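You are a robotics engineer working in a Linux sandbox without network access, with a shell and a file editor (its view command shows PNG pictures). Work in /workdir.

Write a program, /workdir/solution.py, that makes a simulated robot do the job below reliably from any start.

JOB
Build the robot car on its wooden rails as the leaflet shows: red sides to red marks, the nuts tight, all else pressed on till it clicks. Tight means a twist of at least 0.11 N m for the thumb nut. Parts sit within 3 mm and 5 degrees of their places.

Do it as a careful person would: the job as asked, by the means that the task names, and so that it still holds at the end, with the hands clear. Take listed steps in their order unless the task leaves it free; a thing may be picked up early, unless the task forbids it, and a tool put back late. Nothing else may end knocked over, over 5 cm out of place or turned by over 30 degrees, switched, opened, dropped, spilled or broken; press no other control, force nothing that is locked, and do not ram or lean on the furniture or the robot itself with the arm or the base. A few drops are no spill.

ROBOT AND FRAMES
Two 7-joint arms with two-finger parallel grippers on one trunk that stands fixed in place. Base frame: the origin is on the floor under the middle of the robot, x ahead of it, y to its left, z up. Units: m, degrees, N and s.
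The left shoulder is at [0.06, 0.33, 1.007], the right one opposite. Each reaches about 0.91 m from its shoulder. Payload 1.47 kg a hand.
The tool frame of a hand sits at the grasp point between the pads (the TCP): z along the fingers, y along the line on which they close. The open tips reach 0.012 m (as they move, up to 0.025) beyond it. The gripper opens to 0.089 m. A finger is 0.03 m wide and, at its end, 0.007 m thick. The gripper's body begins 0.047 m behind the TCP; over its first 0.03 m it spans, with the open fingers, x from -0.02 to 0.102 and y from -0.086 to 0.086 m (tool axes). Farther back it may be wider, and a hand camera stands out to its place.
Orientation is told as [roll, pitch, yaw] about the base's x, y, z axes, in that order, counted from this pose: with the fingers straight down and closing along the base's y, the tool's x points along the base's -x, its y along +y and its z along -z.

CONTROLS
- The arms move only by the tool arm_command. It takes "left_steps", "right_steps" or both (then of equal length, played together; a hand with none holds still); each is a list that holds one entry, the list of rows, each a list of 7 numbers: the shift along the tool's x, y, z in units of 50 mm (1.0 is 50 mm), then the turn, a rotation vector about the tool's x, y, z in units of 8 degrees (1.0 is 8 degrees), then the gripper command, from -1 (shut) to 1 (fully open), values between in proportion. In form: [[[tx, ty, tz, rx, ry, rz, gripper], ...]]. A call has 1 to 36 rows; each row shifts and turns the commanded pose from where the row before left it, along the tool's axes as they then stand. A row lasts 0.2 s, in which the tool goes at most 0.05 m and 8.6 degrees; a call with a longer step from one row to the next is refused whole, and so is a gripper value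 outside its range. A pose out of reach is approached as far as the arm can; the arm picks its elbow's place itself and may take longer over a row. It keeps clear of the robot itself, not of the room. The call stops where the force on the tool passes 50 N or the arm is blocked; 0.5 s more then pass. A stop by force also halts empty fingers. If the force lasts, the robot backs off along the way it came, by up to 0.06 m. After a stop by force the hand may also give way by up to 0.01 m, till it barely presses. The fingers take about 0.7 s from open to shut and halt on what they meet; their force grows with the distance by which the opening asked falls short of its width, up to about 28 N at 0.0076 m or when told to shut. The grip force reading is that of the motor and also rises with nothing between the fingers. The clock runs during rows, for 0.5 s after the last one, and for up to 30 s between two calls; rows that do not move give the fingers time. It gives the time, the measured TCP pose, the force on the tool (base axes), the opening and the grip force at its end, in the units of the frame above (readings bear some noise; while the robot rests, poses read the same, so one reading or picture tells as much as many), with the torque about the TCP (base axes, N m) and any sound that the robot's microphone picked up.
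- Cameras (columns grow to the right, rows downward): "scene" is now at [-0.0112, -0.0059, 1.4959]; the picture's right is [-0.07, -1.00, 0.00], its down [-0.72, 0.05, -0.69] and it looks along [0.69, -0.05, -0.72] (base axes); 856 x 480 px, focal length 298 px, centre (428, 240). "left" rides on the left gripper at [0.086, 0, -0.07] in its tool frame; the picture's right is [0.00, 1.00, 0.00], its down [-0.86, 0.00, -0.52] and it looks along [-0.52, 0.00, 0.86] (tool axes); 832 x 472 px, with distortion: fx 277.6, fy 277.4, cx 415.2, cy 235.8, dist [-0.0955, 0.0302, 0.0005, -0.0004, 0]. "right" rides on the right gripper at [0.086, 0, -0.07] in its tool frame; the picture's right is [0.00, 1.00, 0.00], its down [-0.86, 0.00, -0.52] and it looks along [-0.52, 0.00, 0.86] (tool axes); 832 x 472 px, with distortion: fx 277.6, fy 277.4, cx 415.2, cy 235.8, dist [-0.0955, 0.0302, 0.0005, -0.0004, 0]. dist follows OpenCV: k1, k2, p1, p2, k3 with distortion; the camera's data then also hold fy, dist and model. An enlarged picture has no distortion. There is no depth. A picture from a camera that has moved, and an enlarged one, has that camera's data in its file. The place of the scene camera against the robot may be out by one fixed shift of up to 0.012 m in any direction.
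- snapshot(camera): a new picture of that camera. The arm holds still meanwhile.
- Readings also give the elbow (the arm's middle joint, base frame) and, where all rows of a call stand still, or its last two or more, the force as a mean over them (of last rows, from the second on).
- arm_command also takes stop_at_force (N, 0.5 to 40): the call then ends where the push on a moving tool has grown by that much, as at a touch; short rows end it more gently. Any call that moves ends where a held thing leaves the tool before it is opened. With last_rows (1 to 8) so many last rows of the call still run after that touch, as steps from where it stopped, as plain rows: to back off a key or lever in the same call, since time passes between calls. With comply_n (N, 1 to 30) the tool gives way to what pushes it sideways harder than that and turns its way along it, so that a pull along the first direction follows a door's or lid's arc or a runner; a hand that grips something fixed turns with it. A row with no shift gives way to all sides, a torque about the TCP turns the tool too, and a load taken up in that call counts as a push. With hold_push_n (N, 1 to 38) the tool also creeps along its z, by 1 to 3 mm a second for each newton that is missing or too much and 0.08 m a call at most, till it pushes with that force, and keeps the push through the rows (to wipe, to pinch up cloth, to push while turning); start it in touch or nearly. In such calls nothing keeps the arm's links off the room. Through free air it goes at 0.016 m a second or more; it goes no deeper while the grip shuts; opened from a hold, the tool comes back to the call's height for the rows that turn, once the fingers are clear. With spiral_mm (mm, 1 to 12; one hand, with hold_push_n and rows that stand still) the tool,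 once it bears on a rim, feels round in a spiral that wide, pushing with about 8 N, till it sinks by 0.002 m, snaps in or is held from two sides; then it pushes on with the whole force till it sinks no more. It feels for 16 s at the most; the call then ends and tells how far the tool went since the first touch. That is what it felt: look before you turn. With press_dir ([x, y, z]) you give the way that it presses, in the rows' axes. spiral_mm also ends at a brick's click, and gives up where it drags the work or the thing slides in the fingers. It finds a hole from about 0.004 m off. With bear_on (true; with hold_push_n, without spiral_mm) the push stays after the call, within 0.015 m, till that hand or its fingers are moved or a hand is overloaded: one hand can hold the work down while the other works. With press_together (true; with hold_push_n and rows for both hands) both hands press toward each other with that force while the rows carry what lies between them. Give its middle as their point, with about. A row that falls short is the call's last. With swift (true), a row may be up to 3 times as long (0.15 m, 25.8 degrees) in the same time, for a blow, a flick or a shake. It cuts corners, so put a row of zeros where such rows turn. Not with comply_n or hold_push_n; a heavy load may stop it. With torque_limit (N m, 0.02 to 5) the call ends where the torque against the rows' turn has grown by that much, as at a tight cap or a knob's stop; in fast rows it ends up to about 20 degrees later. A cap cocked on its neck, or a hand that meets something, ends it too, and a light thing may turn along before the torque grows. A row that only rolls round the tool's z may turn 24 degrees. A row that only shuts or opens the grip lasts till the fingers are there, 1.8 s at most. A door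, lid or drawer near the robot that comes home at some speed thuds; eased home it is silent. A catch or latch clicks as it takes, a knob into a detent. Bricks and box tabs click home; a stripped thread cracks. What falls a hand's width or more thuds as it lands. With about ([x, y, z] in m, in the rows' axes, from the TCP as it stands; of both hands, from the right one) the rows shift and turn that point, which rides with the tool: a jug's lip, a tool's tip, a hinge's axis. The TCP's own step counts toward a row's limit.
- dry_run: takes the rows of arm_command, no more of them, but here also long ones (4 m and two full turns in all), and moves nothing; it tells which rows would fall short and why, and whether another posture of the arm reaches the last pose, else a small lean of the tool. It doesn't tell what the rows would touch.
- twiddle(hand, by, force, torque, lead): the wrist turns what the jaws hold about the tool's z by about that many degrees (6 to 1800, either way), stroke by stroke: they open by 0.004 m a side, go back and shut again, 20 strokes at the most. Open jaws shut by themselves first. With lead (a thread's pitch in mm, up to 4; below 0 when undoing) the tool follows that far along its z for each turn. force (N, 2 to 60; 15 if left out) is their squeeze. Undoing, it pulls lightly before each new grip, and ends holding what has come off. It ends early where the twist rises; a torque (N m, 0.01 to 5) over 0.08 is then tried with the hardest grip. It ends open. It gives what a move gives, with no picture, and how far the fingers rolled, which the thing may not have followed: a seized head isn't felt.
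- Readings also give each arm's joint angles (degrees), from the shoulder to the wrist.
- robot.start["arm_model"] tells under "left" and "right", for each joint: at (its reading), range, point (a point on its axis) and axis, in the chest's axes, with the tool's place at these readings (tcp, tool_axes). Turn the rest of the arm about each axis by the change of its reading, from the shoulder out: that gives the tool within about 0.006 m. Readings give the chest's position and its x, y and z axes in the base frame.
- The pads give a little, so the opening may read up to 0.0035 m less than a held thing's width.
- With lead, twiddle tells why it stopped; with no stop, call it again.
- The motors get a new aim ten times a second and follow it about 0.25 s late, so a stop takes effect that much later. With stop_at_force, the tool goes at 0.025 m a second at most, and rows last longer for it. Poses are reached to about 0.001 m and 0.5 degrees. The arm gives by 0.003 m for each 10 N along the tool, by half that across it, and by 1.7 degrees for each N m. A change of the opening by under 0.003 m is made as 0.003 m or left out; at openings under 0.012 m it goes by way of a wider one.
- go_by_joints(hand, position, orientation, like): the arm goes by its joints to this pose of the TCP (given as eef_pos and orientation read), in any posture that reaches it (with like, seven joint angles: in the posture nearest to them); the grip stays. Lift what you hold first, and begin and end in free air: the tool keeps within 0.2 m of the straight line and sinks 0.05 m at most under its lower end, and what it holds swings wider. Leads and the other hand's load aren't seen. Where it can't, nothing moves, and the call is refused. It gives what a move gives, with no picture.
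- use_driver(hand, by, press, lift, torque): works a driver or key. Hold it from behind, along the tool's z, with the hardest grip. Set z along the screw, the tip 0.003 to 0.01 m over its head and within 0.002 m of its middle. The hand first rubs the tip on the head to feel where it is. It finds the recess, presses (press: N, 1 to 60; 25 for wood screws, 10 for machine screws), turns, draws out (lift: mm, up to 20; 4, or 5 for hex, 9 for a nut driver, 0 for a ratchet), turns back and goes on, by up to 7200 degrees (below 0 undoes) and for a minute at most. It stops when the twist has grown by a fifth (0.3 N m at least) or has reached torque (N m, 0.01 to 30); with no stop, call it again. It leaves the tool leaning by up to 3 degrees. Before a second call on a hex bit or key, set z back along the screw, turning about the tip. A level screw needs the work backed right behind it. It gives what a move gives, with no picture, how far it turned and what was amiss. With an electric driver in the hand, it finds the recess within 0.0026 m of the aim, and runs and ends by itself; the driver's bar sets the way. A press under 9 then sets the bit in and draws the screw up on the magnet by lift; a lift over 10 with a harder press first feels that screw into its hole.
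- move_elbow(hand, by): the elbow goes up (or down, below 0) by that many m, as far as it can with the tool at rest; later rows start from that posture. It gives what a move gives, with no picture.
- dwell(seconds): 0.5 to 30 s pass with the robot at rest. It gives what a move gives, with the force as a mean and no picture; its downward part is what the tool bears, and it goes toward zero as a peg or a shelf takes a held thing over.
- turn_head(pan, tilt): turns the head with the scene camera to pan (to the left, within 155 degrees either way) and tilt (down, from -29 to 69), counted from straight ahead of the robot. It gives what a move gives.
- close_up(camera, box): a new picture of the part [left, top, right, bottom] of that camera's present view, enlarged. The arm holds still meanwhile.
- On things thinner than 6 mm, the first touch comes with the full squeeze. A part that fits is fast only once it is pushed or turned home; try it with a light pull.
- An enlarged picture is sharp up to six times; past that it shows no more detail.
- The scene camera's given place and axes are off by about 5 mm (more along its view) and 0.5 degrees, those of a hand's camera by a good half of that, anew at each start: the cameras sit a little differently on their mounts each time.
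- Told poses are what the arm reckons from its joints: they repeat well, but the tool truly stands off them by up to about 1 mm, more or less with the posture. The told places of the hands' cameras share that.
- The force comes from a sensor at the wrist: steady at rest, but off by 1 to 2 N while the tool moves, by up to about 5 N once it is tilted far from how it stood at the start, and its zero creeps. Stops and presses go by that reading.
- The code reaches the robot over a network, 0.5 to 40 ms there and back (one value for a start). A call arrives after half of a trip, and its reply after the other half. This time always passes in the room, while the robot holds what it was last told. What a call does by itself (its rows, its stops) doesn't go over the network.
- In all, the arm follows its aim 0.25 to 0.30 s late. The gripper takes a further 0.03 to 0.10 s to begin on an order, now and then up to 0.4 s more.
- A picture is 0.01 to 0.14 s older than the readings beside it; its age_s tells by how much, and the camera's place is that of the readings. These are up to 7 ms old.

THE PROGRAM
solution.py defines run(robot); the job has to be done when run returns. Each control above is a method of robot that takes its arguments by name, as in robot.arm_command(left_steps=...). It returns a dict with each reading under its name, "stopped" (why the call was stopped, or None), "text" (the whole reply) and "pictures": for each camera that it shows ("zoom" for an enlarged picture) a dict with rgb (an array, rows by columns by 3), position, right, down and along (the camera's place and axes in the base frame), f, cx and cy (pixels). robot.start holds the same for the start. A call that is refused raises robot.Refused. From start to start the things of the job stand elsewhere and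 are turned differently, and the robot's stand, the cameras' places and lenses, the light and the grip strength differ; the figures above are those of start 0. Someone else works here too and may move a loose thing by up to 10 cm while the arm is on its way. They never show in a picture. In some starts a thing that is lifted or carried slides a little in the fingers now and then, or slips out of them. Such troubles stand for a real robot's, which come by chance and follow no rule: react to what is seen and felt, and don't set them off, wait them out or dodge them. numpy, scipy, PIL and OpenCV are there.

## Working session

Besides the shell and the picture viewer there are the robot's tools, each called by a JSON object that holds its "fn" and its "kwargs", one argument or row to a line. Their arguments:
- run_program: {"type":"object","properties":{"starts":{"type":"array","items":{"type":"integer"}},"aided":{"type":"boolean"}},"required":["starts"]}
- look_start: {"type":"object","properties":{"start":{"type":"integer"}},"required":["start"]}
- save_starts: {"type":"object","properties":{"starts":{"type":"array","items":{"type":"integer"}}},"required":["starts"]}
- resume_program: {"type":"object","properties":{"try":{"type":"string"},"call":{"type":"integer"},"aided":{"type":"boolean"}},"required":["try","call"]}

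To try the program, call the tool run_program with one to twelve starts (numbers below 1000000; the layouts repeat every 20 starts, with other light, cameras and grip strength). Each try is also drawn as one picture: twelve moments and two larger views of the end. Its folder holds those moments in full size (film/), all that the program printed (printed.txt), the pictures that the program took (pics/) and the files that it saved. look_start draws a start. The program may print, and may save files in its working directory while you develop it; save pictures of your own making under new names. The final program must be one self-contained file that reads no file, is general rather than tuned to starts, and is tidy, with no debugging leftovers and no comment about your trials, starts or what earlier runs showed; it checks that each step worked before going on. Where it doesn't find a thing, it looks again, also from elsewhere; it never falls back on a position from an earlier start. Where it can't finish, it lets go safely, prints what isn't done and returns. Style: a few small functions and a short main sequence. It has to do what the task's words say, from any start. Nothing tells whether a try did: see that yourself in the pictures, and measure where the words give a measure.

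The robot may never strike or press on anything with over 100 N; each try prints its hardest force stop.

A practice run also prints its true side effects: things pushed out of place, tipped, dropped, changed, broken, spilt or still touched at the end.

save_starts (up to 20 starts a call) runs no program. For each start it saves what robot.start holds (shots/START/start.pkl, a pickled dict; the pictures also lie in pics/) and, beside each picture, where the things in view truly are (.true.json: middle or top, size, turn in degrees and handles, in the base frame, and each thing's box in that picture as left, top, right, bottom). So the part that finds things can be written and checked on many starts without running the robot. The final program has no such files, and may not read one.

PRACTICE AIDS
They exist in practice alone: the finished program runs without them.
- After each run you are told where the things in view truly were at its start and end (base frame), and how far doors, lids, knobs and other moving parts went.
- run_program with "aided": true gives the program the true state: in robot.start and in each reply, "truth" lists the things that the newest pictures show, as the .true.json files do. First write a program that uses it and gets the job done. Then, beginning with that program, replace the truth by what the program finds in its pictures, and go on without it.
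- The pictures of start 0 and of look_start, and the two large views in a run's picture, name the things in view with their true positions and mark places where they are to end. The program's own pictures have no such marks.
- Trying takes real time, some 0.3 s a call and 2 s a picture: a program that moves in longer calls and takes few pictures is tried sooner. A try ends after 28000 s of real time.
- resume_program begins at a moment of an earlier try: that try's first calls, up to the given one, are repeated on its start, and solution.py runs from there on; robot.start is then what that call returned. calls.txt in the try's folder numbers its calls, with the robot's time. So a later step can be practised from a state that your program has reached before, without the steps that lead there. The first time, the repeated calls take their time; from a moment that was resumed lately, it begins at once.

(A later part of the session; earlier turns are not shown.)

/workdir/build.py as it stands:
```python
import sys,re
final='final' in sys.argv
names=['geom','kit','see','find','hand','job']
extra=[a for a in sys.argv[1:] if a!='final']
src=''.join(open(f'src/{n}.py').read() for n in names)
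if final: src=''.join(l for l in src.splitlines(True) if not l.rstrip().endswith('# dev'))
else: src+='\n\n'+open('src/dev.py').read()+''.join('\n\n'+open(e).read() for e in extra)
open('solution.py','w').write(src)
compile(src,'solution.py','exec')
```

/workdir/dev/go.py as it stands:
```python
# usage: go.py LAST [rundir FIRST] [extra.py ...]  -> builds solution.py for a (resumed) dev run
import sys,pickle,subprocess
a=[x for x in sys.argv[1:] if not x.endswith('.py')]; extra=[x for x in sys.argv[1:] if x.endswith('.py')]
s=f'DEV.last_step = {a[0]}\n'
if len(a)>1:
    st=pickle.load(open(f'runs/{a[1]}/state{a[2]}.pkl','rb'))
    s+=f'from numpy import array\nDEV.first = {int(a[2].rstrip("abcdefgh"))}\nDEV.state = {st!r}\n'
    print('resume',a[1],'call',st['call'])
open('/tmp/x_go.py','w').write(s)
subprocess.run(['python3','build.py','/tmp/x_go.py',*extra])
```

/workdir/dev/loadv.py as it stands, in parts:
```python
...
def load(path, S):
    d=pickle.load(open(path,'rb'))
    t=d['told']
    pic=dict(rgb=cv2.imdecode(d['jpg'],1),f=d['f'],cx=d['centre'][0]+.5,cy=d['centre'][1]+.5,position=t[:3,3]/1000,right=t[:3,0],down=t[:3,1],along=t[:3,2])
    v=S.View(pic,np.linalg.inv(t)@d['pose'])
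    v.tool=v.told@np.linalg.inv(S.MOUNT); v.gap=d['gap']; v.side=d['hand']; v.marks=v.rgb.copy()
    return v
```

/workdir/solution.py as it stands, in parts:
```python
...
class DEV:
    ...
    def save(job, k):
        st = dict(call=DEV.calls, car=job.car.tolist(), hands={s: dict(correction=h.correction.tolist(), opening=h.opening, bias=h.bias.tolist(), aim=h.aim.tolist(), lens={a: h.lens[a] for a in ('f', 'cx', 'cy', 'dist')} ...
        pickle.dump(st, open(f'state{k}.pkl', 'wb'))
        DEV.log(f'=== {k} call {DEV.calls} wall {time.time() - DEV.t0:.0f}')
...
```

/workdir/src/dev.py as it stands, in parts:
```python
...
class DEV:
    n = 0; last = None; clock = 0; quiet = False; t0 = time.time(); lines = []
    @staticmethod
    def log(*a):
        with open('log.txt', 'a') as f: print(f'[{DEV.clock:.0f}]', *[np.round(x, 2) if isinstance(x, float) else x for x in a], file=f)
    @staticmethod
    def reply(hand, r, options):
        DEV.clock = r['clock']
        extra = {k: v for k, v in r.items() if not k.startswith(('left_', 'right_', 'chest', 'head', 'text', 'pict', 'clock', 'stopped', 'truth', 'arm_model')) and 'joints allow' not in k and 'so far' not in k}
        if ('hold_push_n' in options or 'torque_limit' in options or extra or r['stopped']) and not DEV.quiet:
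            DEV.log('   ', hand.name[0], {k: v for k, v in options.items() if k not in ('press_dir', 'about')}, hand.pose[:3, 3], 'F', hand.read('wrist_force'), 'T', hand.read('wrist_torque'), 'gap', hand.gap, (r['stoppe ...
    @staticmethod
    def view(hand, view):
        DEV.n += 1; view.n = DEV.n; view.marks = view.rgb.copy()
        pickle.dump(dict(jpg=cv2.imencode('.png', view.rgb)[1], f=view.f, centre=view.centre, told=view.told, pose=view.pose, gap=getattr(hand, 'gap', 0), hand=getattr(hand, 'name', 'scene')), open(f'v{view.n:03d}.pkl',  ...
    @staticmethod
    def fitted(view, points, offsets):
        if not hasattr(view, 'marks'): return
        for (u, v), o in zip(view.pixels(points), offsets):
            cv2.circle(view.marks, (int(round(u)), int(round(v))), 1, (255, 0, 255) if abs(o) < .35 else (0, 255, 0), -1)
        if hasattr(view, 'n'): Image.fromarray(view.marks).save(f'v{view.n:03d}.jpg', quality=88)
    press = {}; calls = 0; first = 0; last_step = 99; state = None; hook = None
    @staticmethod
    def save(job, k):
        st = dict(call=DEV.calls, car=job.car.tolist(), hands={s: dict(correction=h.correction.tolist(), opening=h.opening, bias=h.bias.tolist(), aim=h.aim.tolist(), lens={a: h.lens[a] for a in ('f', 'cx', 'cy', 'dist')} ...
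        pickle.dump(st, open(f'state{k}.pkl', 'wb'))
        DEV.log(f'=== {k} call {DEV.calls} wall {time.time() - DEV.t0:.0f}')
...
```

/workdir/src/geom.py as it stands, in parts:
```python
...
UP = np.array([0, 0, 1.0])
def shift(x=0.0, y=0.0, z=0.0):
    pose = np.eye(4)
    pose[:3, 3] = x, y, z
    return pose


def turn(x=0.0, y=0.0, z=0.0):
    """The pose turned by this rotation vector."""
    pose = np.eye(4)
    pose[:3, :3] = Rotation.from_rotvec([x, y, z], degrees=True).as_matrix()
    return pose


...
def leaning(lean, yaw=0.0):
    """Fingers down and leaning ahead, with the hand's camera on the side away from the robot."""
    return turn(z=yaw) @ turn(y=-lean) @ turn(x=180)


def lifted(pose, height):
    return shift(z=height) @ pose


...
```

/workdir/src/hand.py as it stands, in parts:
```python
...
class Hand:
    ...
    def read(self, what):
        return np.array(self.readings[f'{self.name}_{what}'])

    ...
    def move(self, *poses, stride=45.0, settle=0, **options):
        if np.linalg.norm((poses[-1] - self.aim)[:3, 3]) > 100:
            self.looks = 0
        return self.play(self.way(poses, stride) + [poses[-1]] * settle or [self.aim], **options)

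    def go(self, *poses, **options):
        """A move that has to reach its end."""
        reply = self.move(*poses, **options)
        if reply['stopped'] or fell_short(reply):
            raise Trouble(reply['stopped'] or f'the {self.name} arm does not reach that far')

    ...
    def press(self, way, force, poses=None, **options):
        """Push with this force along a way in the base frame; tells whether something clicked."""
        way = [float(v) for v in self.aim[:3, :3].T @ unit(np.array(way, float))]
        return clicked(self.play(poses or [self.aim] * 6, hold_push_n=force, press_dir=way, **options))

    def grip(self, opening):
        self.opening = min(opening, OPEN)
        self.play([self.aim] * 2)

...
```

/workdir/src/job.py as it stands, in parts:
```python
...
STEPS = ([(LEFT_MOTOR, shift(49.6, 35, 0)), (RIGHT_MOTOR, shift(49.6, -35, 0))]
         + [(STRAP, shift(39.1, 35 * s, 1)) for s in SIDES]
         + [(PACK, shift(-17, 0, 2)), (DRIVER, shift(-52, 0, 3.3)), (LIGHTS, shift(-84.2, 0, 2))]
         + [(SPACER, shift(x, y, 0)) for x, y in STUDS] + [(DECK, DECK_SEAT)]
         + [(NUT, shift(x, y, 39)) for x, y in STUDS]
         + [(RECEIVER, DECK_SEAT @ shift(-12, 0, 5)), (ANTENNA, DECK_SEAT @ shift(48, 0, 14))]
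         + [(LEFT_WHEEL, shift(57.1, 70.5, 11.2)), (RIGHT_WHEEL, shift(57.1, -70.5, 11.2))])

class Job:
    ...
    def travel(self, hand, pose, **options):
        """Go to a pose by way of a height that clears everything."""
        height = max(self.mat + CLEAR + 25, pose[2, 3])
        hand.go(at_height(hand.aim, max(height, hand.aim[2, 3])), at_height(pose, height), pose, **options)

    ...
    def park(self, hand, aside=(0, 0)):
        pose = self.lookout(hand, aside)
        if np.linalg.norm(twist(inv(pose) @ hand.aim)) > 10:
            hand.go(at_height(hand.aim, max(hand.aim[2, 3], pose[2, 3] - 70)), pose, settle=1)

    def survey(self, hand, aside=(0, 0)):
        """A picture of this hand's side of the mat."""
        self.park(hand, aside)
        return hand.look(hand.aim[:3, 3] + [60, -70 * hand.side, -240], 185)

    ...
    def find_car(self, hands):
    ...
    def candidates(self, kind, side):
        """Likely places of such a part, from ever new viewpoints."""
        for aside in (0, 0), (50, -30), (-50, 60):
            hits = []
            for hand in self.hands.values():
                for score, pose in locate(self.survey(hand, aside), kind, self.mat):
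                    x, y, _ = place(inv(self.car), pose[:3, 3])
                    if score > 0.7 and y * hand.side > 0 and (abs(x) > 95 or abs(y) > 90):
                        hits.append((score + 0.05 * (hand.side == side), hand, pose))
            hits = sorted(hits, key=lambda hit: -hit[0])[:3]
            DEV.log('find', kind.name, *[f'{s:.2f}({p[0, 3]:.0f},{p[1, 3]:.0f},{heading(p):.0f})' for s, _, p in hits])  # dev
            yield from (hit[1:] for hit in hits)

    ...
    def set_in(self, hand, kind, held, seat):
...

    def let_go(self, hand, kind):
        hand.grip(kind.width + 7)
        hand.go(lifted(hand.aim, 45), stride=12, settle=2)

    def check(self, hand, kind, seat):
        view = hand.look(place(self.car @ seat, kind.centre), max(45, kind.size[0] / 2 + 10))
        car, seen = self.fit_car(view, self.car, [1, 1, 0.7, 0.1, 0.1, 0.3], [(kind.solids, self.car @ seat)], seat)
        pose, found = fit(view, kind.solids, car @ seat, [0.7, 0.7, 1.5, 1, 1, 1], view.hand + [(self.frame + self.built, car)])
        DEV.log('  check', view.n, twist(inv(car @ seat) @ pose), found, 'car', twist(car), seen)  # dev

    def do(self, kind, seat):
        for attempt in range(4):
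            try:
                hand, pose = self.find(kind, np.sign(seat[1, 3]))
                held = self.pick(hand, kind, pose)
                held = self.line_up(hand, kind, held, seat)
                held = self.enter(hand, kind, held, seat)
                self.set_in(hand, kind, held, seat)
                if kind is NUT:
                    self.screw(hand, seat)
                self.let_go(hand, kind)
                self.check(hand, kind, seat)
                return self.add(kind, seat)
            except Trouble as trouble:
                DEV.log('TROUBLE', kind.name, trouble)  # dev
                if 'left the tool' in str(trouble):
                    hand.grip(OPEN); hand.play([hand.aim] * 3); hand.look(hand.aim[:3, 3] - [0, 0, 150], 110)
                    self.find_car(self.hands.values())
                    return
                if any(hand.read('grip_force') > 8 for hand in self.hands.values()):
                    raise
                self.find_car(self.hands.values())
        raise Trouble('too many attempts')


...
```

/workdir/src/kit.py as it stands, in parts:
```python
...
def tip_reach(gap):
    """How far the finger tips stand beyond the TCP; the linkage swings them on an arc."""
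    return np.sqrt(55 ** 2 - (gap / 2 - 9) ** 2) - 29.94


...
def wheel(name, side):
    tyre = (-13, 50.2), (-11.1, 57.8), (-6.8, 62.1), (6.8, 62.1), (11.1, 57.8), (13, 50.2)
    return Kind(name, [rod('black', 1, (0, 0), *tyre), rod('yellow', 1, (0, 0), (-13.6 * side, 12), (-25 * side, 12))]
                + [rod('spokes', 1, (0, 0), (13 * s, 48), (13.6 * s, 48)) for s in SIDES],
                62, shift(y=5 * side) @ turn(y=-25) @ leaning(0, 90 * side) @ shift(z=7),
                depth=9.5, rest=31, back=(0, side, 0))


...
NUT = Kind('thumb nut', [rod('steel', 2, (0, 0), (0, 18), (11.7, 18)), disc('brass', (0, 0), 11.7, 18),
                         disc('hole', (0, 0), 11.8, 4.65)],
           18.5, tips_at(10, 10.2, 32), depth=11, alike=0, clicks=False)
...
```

```bash
cd /workdir && python3 - <<'EOF'
s=open('src/kit.py').read()
s=s.replace("(13 * s, 48), (13.6 * s, 48))","(13.05 * s, 48), (13.1 * s, 48))").replace("(-13.6 * side, 12)","(-13 * side, 12)")
open('src/kit.py','w').write(s)
s=open('src/job.py').read()
s=s.replace('''    def let_go(self, hand, kind):
        hand.grip(kind.width + 7)
        hand.go(lifted(hand.aim, 45), stride=12, settle=2)
''','''    def hold_down(self, hand):
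        """Bear on the deck with the finger tips, so that a push from the side doesn't shift the car."""
        pose = self.car @ shift(5, 36 * hand.side, 39) @ sideways(hand.side) @ shift(z=-tip_reach(0))
        hand.opening = 0
        self.travel(hand, lifted(pose, 12))
        hand.move(lifted(pose, -2), stride=2, stop_at_force=4)
        hand.press(-UP, 15, bear_on=True)

    def let_go(self, hand, kind):
        """Ease the push, open, and draw back the way that the part came."""
        back = self.car[:3, :3] @ kind.back
        hand.go(shift(*back * np.clip(hand.read('wrist_force') @ back / 5, 0, 4)) @ hand.aim)
        hand.grip(kind.width + 7)
        clear = shift(*15 * back) @ hand.aim
        hand.go(clear, lifted(clear, 35), stride=12, settle=2)
''')
s=s.replace('''                self.set_in(hand, kind, held, seat)
                if kind is NUT:
''','''                if kind.back[2] == 0:
                    self.hold_down(self.hands[-hand.side])
                self.set_in(hand, kind, held, seat)
                if kind is NUT and not DEV.skip_screw:
''')
s=s.replace('''                self.check(hand, kind, seat)
''','''                self.park(self.hands[-hand.side])
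                self.check(hand, kind, seat)
''')
s=s.replace("(abs(x) > 95 or abs(y) > 90)","(abs(x) > 93 or abs(y) > 58)")
open('src/job.py','w').write(s)
s=open('src/geom.py').read()
s=s.replace('''def lifted(pose''','''def sideways(side):
    """Fingers down and leaning ahead, one behind the other, with the camera to the left (1) or right (-1)."""
    return turn(y=-25) @ leaning(0, 90 * side)


def lifted(pose''')
open('src/geom.py','w').write(s)
s=open('src/kit.py').read()
s=s.replace("turn(y=-25) @ leaning(0, 90 * side)","sideways(side)")
open('src/kit.py','w').write(s)
s=open('src/dev.py').read()
s=s.replace("press = {};","skip_screw = False; press = {};")
open('src/dev.py','w').write(s)
EOF
cat > /tmp/x_end.py <<'EOF'
def hook(job):
    for k in 18, 19: job.do(*STEPS[k])
    for h in job.hands.values(): job.survey(h)
    job.find_car(job.hands.values())
DEV.hook = hook
EOF
python3 dev/go.py 19 022_start3 18 /tmp/x_end.py
```

```text
resume 022_start3 call 858
```

{"fn": "resume_program", "kwargs": {
  "try": "022_start3",
  "call": 858
}}

```text
start 3: the program ran to its end; ended at 1497 s after 57 calls; force stops 0; side effects: none; picture: runs/023_start3/film.png
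truly, at the start (base frame, m): gear motor middle [0.606, 0.085, 0.762], turned 177.0 degrees; gear motor middle [0.606, -0.195, 0.762], turned 3.0 degrees; long spacer middle [0.712, 0.08, 0.769], turned -90.0 degrees; long spacer middle [0.712, -0.19, 0.769], turned -90.0 degrees; long spacer middle [0.712, 0.13, 0.769], turned -90.0 degrees; long spacer middle [0.712, -0.24, 0.769], turned -90.0 degrees; upper deck middle [0.774, 0.235, 0.77], turned -90.0 degrees; motor strap middle [0.587, 0.15, 0.763], turned -90.0 degrees; motor strap middle [0.587, -0.26, 0.763], turned -90.0 degrees; green power pack middle [0.652, -0.27, 0.765], turned -90.0 degrees; motor driver unit middle [0.652, 0.16, 0.764], turned -90.0 degrees; headlight bar middle [0.586, -0.355, 0.764], turned -90.0 degrees; thumb nut middle [0.747, -0.32, 0.757], turned -90.0 degrees; thumb nut middle [0.747, -0.37, 0.757], turned -90.0 degrees; thumb nut middle [0.697, -0.32, 0.757], turned -90.0 degrees; thumb nut middle [0.697, -0.37, 0.757], turned -90.0 degrees
truly, at the end (base frame, m): gear motor middle [0.757, -0.014, 0.795], turned 90.0 degrees; gear motor middle [0.757, -0.095, 0.795], turned 90.0 degrees; long spacer middle [0.672, -0.01, 0.802], turned -90.0 degrees; long spacer middle [0.801, -0.093, 0.802], turned -90.0 degrees; long spacer middle [0.801, -0.016, 0.802], turned -91.0 degrees; long spacer middle [0.673, -0.1, 0.802], turned -90.0 degrees; upper deck middle [0.737, -0.055, 0.827], turned -90.0 degrees; motor strap middle [0.759, -0.02, 0.798], turned -90.0 degrees; motor strap middle [0.759, -0.09, 0.798], turned -90.0 degrees; motor driver unit middle [0.668, -0.055, 0.799], turned -90.0 degrees; headlight bar middle [0.636, -0.055, 0.798], turned -90.0 degrees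; thumb nut middle [0.801, -0.092, 0.829], turned -133.0 degrees; thumb nut middle [0.801, -0.016, 0.829], turned -125.0 degrees; thumb nut middle [0.673, -0.1, 0.829], turned -142.0 degrees; thumb nut middle [0.673, -0.01, 0.829], turned -140.0 degrees; grey receiver unit middle [0.725, -0.055, 0.835], turned -89.0 degrees
```

```bash
cd /workdir && grep -v "find " runs/023_start3/log.txt | cut -c1-230 | tr -s ' ' | sed 's/in row.*//'; ls runs/023_start3/*.jpg | tr '\n' ' '
```

```text
[1409] look 3 [810.42 99.45 781.82 -0.01 -0. -0.08] 0.92
[1411] look 4 [810.23 99.17 781.95 0.11 -0. 0.43] 0.91
[1414] gripped 62.2 28.0 [0.8 0.9 2.3] [-0.55 0.18 0.85]
[1418] sight 5 slid [ 0.57 -0.14 -1.26 0.76 0.03 -0.22] 0.93 car [720.76 -56.18 783.6 -0.04 -0.05 -0.52] 0.95 off [-0.24 14.76 80.3 0.59 -0.19 0.24]
[1422] sight 6 slid [-0.01 0.02 0.02 0.04 0. -0.03] 0.91 car [719.89 -55.79 784.11 0.01 -0.02 -0.66] 0.79 off [ 0.58 12.57 -0.63 0.08 -0.24 0.36]
[1425] short [-0.01 5.71 -0.02] 0.6
[1433] r {'hold_push_n': 15, 'bear_on': True} [714.93 -92.41 845.19] F [-4.6 -2. 14.7] T [-0.15 0.12 -0.02] gap 0.0 {}
[1435] l {'hold_push_n': 14} [772.54 18.31 808.14] F [-1.9 13. 2.1] T [ 0.11 0.26 -0.1 ] gap 62.2 {}
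[1435] short [ 0.86 -0.85 -0.72 0.78 0.65 0.31]
[1437] l {'hold_push_n': 22} [772.94 15.81 808.54] F [-6.2 21.1 4.5] T [ 0.18 0.35 -0.26] gap 62.2 {'heard': 'snap'}
[1437] short [ 1.3 -3.23 -0.35 1.18 0.66 0.51]
[1444] check 7 [ 0.89 -1.62 -1.36 -1. 0.13 0.21] 0.94 car [720.45 -57.61 784.49 -0.02 -0.02 -0.56] 0.97
[1456] look 10 [ 810.26 -212.03 780.78 0.03 0. -0.21] 0.94
[1458] look 11 [ 809.92 -211.76 780.62 -0.11 0. -0.74] 0.94
[1461] gripped 62.2 27.6 [0.2 0.1 0.2] [0.02 0.2 0.79]
[1465] sight 12 slid [ 0.36 -0.22 -0.89 -0.58 0.04 0.42] 0.91 car [720.77 -57.15 783. 0. -0.04 -0.52] 0.94 off [ -0.59 -11.04 82.03 -0.55 -0.01 0.12]
[1469] sight 13 slid [-0.7 -0.36 1.53 -0.48 0. -0.77] 0.88 car [720.33 -57.48 782.9 -0.02 0. -0.34] 0.76 off [ -1.62 -13.02 1.81 -0.53 -0.01 -0.85]
[1472] short [-0.5 -5.41 0.4 ] 0.6
[1479] l {'stop_at_force': 4} [715.25 -22.01 846.8 ] F [1.4 0.6 1.5] T [-0.04 0.26 -0.05] gap 0.0 
[1480] l {'hold_push_n': 15, 'bear_on': True} [715.55 -22.31 846.4 ] F [-4.5 3.4 14.8] T [ 0.08 0.33 -0.03] gap 0.0 {}
[1482] r {'hold_push_n': 14} [ 771.76 -130.49 805.31] F [ -0.7 -11.8 -1.3] T [-0.24 0.08 0.07] gap 61.1 {}
[1482] short [ 0.08 2.28 -0.37 -0.64 0.24 -0.62]
[1484] r {'hold_push_n': 22} [ 772.16 -128.89 806.31] F [ -5.1 -21.9 1.9] T [-0.23 0.23 0.21] gap 61.1 {'heard': 'snap'}
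[1484] short [ 0.44 3.76 0.57 -1.04 0.55 -1.02]
[1491] check 14 [ 0.92 3.13 -0.33 2.17 0.01 1. ] 0.88 car [720.45 -56.97 782.4 0.03 -0.02 -0.21] 0.87
[1497] car 17 left 0.74 [720.56 -55.78 783.69 -0.04 -0. 0.22] 0.83
runs/023_start3/v003.jpg runs/023_start3/v004.jpg runs/023_start3/v005.jpg runs/023_start3/v006.jpg runs/023_start3/v007.jpg runs/023_start3/v010.jpg runs/023_start3/v011.jpg runs/023_start3/v012.jpg runs/023_start3/v013.jpg runs/023_start3/v014.jpg runs/023_start3/v017.jpg 
```

```bash
cd /workdir && sed -i 's/shift(57.1, 70.5, 11.2)/shift(57.1, 68.5, 11.2)/; s/shift(57.1, -70.5, 11.2)/shift(57.1, -68.5, 11.2)/' src/job.py && sed -i 's/depth=9.5, rest=31/depth=11.5, rest=30.5/' src/kit.py && python3 - <<'EOF'
import sys; sys.path[:0]=['dev','.']
import solution as S, loadv
from PIL import Image
a=[loadv.load(f'runs/023_start3/v0{n}.pkl',S).rgb for n in (15,16)]
import numpy as np
Image.fromarray(np.hstack([x[::-1,::-1] for x in a[::-1]])).save('/tmp/m.png')
EOF
echo "DEV.skip_screw = True" > /tmp/x_skip.py; python3 dev/go.py 19 /tmp/x_skip.py
```

```text
(no output)
```

View /tmp/m.png

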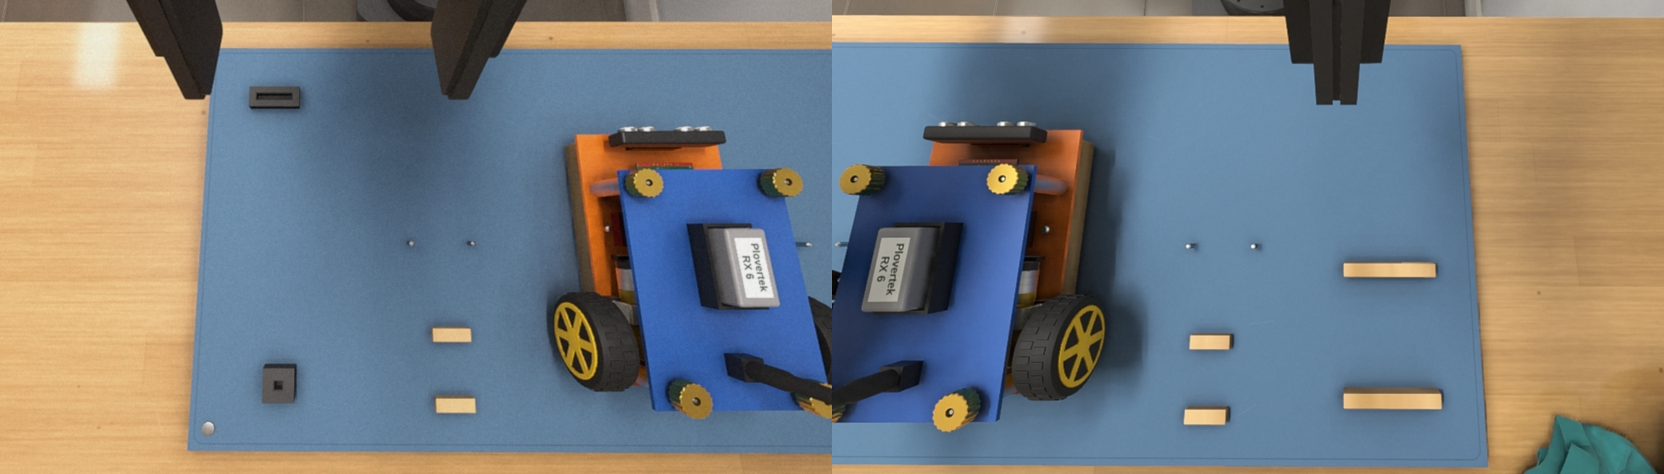

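```bash
cd /workdir && ls && wc -l src/*.py && cat src/job.py
```

```text
build.py
dev
pics
runs
shots
solution.py
src
start0
   64 src/dev.py
   93 src/find.py
  130 src/geom.py
  140 src/hand.py
  305 src/job.py
  126 src/kit.py
  145 src/see.py
 1003 total


# ---------------------------------------------------------------- the job

CLEAR = 95  # above the mat, a part passes over everything
CIRCLE = np.array([(np.cos(a), np.sin(a)) for a in np.arange(10) * np.pi / 4] + [(0, 0)] * 2)
TIGHT = 0.125  # N m
DECK_SEAT = shift(17, 0, 36)
STEPS = ([(LEFT_MOTOR, shift(49.6, 35, 0)), (RIGHT_MOTOR, shift(49.6, -35, 0))]
         + [(STRAP, shift(39.1, 35 * s, 1)) for s in SIDES]
         + [(PACK, shift(-17, 0, 2)), (DRIVER, shift(-52, 0, 3.3)), (LIGHTS, shift(-84.2, 0, 2))]
         + [(SPACER, shift(x, y, 0)) for x, y in STUDS] + [(DECK, DECK_SEAT)]
         + [(NUT, shift(x, y, 39)) for x, y in STUDS]
         + [(RECEIVER, DECK_SEAT @ shift(-12, 0, 5)), (ANTENNA, DECK_SEAT @ shift(48, 0, 14))]
         + [(LEFT_WHEEL, shift(57.1, 68.5, 11.2)), (RIGHT_WHEEL, shift(57.1, -68.5, 11.2))])


class Job:
    def __init__(self, robot):
        readings = dict(robot.start)
        self.hands = {1: Hand(robot, 'left', readings), -1: Hand(robot, 'right', readings)}
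        self.car = None
        self.frame = list(CHASSIS)  # the solids by which the car is measured
        self.built = []  # the other solids on it

    @property
    def mat(self):
        return self.car[2, 3] - RAILS

    def add(self, kind, seat):
        (self.frame if kind is DECK else self.built).extend(solid.moved(seat) for solid in kind.solids)

    # ---- getting about

    def travel(self, hand, pose, **options):
        """Go to a pose by way of a height that clears everything."""
        height = max(self.mat + CLEAR + 25, pose[2, 3])
        hand.go(at_height(hand.aim, max(height, hand.aim[2, 3])), at_height(pose, height), pose, **options)

    def lookout(self, hand, aside=(0, 0)):
        x, y, z = self.car[:3, 3] if self.car is not None else (700, 0, 790)
        return shift(x - 75 + aside[0], y + (250 + aside[1]) * hand.side, z + 205) @ leaning(20)

    def park(self, hand, aside=(0, 0)):
        pose = self.lookout(hand, aside)
        if np.linalg.norm(twist(inv(pose) @ hand.aim)) > 10:
            hand.go(at_height(hand.aim, max(hand.aim[2, 3], pose[2, 3] - 70)), pose, settle=1)

    def survey(self, hand, aside=(0, 0)):
        """A picture of this hand's side of the mat."""
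        self.park(hand, aside)
        return hand.look(hand.aim[:3, 3] + [60, -70 * hand.side, -240], 185)

    def get_ready(self):
        for hand in self.hands.values():
            hand.go(shift(470, -100 + 260 * hand.side, 1050) @ leaning(0, 180))
        for hand in self.hands.values():
            hand.turn_round()
            self.park(hand)
            hand.calibrate()
            hand.grip(OPEN)
        self.find_car(self.hands.values())
        hand = self.hands[-1]
        self.travel(hand, self.car @ shift(-50, 0, 110) @ leaning(25), settle=2)
        view = hand.look(self.car[:3, 3], 100)
        car, found = self.fit_car(view, self.car, [2, 2, 3, 0.05, 0.05, 0.5])
        DEV.log('car', view.n, twist(car), found)  # dev
        self.car = level(car) if found > 0.55 else self.car

    # ---- finding things

    def fit_car(self, view, car, slack, others=(), axes=np.eye(4)):
        return fit(view, self.frame, level(car), slack, [*view.hand, (self.built, car), *others], car @ axes)

    def find_car(self, hands):
        for aside, hand in itertools.product([(0, 0), (0, -80), (-60, 40), (60, -40)], hands):
            view, things = self.survey(hand, aside), [(self.frame + self.built, np.eye(4))]
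            if self.car is None:
                score, car = match(view, things, list(spot_chassis(view)) or [np.eye(4)], 10)
            else:
                score, car = match(view, things, [self.car @ turn(z=yaw) for yaw in range(-24, 25, 6)], 120)
                score, car = match(view, things, [car @ turn(z=yaw) for yaw in range(-4, 5, 2)], 15)
            car, found = self.fit_car(view, car, [3, 3, 8 if self.car is None else 0.3, 0.05, 0.05, 1.5])
            DEV.log('car', view.n, hand.name, score, twist(car), found)  # dev
            if score > 0.4 and found > 0.6:
                self.car = level(car)
                return
        raise Trouble('the car is not to be seen')

    def candidates(self, kind, side):
        """Likely places of such a part, from ever new viewpoints."""
        for aside in (0, 0), (50, -30), (-50, 60):
            hits = []
            for hand in self.hands.values():
                for score, pose in locate(self.survey(hand, aside), kind, self.mat):
                    x, y, _ = place(inv(self.car), pose[:3, 3])
                    if score > 0.7 and y * hand.side > 0 and (abs(x) > 93 or abs(y) > 58):
                        hits.append((score + 0.05 * (hand.side == side), hand, pose))
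            hits = sorted(hits, key=lambda hit: -hit[0])[:3]
            DEV.log('find', kind.name, *[f'{s:.2f}({p[0, 3]:.0f},{p[1, 3]:.0f},{heading(p):.0f})' for s, _, p in hits])  # dev
            yield from (hit[1:] for hit in hits)

    def close_look(self, hand, kind, pose, slack):
        """Measure a loose part from over it; gives its pose, or None if it isn't there."""
        view = hand.look(place(pose, kind.centre), kind.size.max() / 2 + 14)
        seen, found = fit(view, kind.solids + kind.stand, pose,
                          [slack, slack, 0.7, 0.1, 0.1, slack if kind.alike else 0.01], view.hand)
        DEV.log(' look', view.n, twist(seen), found)  # dev
        return level(seen) if found > 0.75 else None

    def find(self, kind, side):
        """Bring a hand over such a part; gives the hand and the part's pose."""
        for hand, pose in self.candidates(kind, side):
            if abs(heading(pose)) > 60:
                continue
            hand.opening = min(kind.width + 30, OPEN)
            self.travel(hand, lifted(pose @ kind.grasp, 70), settle=2)
            pose = self.close_look(hand, kind, pose, 3)
            if pose is not None:
                return hand, pose
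            self.park(hand)
        raise Trouble(f'no {kind.name} is to be seen')

    # ---- handling

    def pick(self, hand, kind, pose):
        """Take the part; gives its pose in the hand."""
        hand.opening = min(kind.width + 16, OPEN)
        hand.go(lifted(pose @ kind.grasp, 24), stride=15, settle=2)
        pose = self.close_look(hand, kind, pose, 1)
        if pose is None:
            raise Trouble(f'the {kind.name} has moved')
        hand.go(lifted(pose @ kind.grasp, 20), pose @ kind.grasp, stride=5, settle=1, stop_at_force=8)
        hand.grip(max(0, kind.width - 12))
        DEV.log('  gripped', hand.gap, hand.read('grip_force'), hand.read('wrist_force'), (hand.pose - hand.aim)[:3, 3])  # dev
        if abs(hand.gap - kind.width) > 3.5:
            raise Trouble(f'the {kind.name} is not in the fingers')
        hand.go(lifted(hand.aim, 16), stride=5)
        return inv(kind.grasp)

    def sight(self, hand, kind, held, seat, slack):
        """Measure the held part and the car in one picture. Gives the part's pose in the hand
        and whether the car was seen."""
        view = hand.look(place(hand.aim @ held, kind.centre), max(40, kind.size[0] / 2 + 10))
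        pads = view.tool @ shift(z=tip_reach(kind.width) - 5)
        pose, found = fit(view, kind.solids, view.tool @ held, np.array([0.7, 0.25, 0.7, 0.3, 1.5, 0.4]) * slack,
                          view.hand + [(self.frame + self.built, self.car)], pads)
        car, seen = self.fit_car(view, self.car, [slack, slack, 0.7, 0.1, 0.1, 0.3], [(kind.solids, pose)], seat)
        DEV.log('  sight', view.n, 'slid', twist(inv(held) @ inv(view.tool) @ pose), found, 'car', twist(car), seen, 'off', twist(inv(car @ seat) @ pose))  # dev
        if found < 0.6:
            raise Trouble(f'the {kind.name} is not seen in the fingers')
        if seen > 0.55:
            self.car = car
        return inv(view.tool) @ pose, seen > 0.55

    def goal(self, kind, held, seat, short=0.0, aside=(0, 0)):
        """The hand's pose that holds the part so far short of its seat."""
        across = np.eye(3)[abs(kind.back) < 0.5]
        return self.car @ seat @ shift(*kind.back * short + aside @ across) @ inv(held)

    def short(self, hand, kind, held, seat):
        """How far the held part stands from its seat."""
        return twist(inv(self.car @ seat) @ hand.pose @ held)[:3] @ kind.back

    def line_up(self, hand, kind, held, seat):
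        """Bring the held part just before its first touch with the car; gives its pose in the hand."""
        for _ in range(3):
            near = self.goal(kind, held, seat, kind.depth + 3, kind.peek)
            rise = max(self.mat + CLEAR - (near @ held)[2, 3] - kind.centre[2] + kind.size[2] / 2, 8)
            self.travel(hand, lifted(near, rise), stride=30, settle=2)
            held, seen = self.sight(hand, kind, held, seat, 2)
            if seen:
                near = self.goal(kind, held, seat, kind.depth + 3)
                hand.go(lifted(near, rise), near, stride=10, settle=2)
                if any(kind.peek):
                    return held
                held, seen = self.sight(hand, kind, held, seat, 1)
                if seen:
                    return held
            self.park(hand)
            self.find_car([self.hands[-hand.side]])
        raise Trouble('the car is not seen under the hand')

    def enter(self, hand, kind, held, seat):
        """Start the part in its place. Where it lands on the rim, circle under a light push."""
        way = -self.car[:3, :3] @ kind.back
        for _ in range(3):
            hand.go(self.goal(kind, held, seat, kind.depth + 2), stride=3)
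            hand.move(self.goal(kind, held, seat, kind.depth - 4), stride=0.8, settle=1, stop_at_force=2.5)
            for radius in 0.6, 1.2, 1.8, 2.4, None:
                short = self.short(hand, kind, held, seat)
                DEV.log('  short', twist(inv(self.car @ seat) @ hand.pose @ held)[:3], radius)  # dev
                if short < kind.depth - 2.2:
                    return held
                if radius:
                    hand.press(way, 3.5, [self.goal(kind, held, seat, short, radius * aside) for aside in CIRCLE])
            hand.go(shift(*-3 * way) @ hand.aim, settle=2)
            held, _ = self.sight(hand, kind, held, seat, 1)
        raise Trouble(f'the {kind.name} does not go in')

    def set_in(self, hand, kind, held, seat):
        way = -self.car[:3, :3] @ kind.back
        if kind.clicks:
            for force in 14, 22, 30, 36:
                click = hand.press(way, force)
                DEV.log('  short', twist(inv(self.car @ seat) @ hand.pose @ held))  # dev
                if click:
                    break
        else:
            left = twist(inv(self.car @ seat) @ hand.aim @ held)[2]
            hand.move(lifted(hand.aim, -left + 2), stride=4, stop_at_force=6)
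            hand.move(lifted(hand.aim, -3.5), stride=1, stop_at_force=4)
            DEV.log('  short', twist(inv(self.car @ seat) @ hand.pose @ held))  # dev

    def stroke(self, hand, arc, calls):
        """Swing back with open fingers, grip the nut and turn it along the arc; gives the twist after each call."""
        hand.grip(NUT.width + 8)
        hand.play(hand.way(arc[::-4], swing=17) + [arc[0]] * 2, swift=True)
        hand.aim = hand.pose
        hand.play([arc[0]] * 2, [hand.opening, 0])
        hand.opening = 0
        if abs(hand.gap - NUT.width) > 2.5:
            raise Trouble('the thumb nut is not between the fingers')
        twists = []
        for rows in calls:
            hand.play(rows)
            twists.append(hand.read('wrist_torque')[2])
        DEV.log('  stroke', np.array(twists), hand.read('wrist_force'), hand.gap, (hand.pose - hand.aim)[:3, 3])  # dev
        return twists

    def screw(self, hand, seat):
        """Run a nut down in strokes about its stud, then measure in short steps how tight it is."""
        stud = self.car @ seat @ shift(z=1.2)
        ahead = np.degrees(np.arctan2(*(stud[:3, 3] - hand.shoulder)[1::-1])) - heading(stud)
        for half in 64, 56, 48, 40, 32, 24, 16:
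            arc = [stud @ turn(z=ahead - yaw) @ NUT.grasp for yaw in range(-half, half + 1, 4)]
            if hand.reaches(arc[::4]):
                break
        arc, twists = arc[2:-2], []
        DEV.log('  screw', ahead, half)  # dev
        hand.grip(NUT.width + 8)
        hand.go(arc[len(arc) // 2])
        while len(twists) * 4 * len(arc) < 12 * 360:
            twists += self.stroke(hand, arc, [arc[2::2]])
            if twists[-1] - np.median(twists) > 0.05:
                steps = self.stroke(hand, arc, [arc[2:-10:2]] + [[pose] * 2 for pose in arc[-10:]])
                if np.sort(steps)[-3:].mean() - np.median(twists) > TIGHT:
                    return
        raise Trouble('the thumb nut does not get tight')

    def hold_down(self, hand):
        """Bear on the deck with the finger tips, so that a push from the side doesn't shift the car."""
        pose = self.car @ shift(5, 36 * hand.side, 39) @ sideways(hand.side) @ shift(z=-tip_reach(0))
        hand.opening = 0
        self.travel(hand, lifted(pose, 12))
        hand.move(lifted(pose, -2), stride=2, stop_at_force=4)
        hand.press(-UP, 15, bear_on=True)

    def let_go(self, hand, kind):
        """Ease the push, open, and draw back the way that the part came."""
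        back = self.car[:3, :3] @ kind.back
        hand.go(shift(*back * np.clip(hand.read('wrist_force') @ back / 5, 0, 4)) @ hand.aim)
        hand.grip(kind.width + 7)
        clear = shift(*15 * back) @ hand.aim
        hand.go(clear, lifted(clear, 35), stride=12, settle=2)

    def check(self, hand, kind, seat):
        view = hand.look(place(self.car @ seat, kind.centre), max(45, kind.size[0] / 2 + 10))
        car, seen = self.fit_car(view, self.car, [1, 1, 0.7, 0.1, 0.1, 0.3], [(kind.solids, self.car @ seat)], seat)
        pose, found = fit(view, kind.solids, car @ seat, [0.7, 0.7, 1.5, 1, 1, 1], view.hand + [(self.frame + self.built, car)])
        DEV.log('  check', view.n, twist(inv(car @ seat) @ pose), found, 'car', twist(car), seen)  # dev

    def do(self, kind, seat):
        for attempt in range(4):
            try:
                hand, pose = self.find(kind, np.sign(seat[1, 3]))
                held = self.pick(hand, kind, pose)
                held = self.line_up(hand, kind, held, seat)
                held = self.enter(hand, kind, held, seat)
                if kind.back[2] == 0:
                    self.hold_down(self.hands[-hand.side])
                self.set_in(hand, kind, held, seat)
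                if kind is NUT and not DEV.skip_screw:
                    self.screw(hand, seat)
                self.let_go(hand, kind)
                self.park(self.hands[-hand.side])
                self.check(hand, kind, seat)
                return self.add(kind, seat)
            except Trouble as trouble:
                DEV.log('TROUBLE', kind.name, trouble)  # dev
                if 'left the tool' in str(trouble):
                    hand.grip(OPEN); hand.play([hand.aim] * 3); hand.look(hand.aim[:3, 3] - [0, 0, 150], 110)
                    self.find_car(self.hands.values())
                    return
                if any(hand.read('grip_force') > 8 for hand in self.hands.values()):
                    raise
                self.find_car(self.hands.values())
        raise Trouble('too many attempts')


def run(robot):
    job = Job(robot)
    job.get_ready()
    for kind, seat in STEPS:
        job.do(kind, seat)
```

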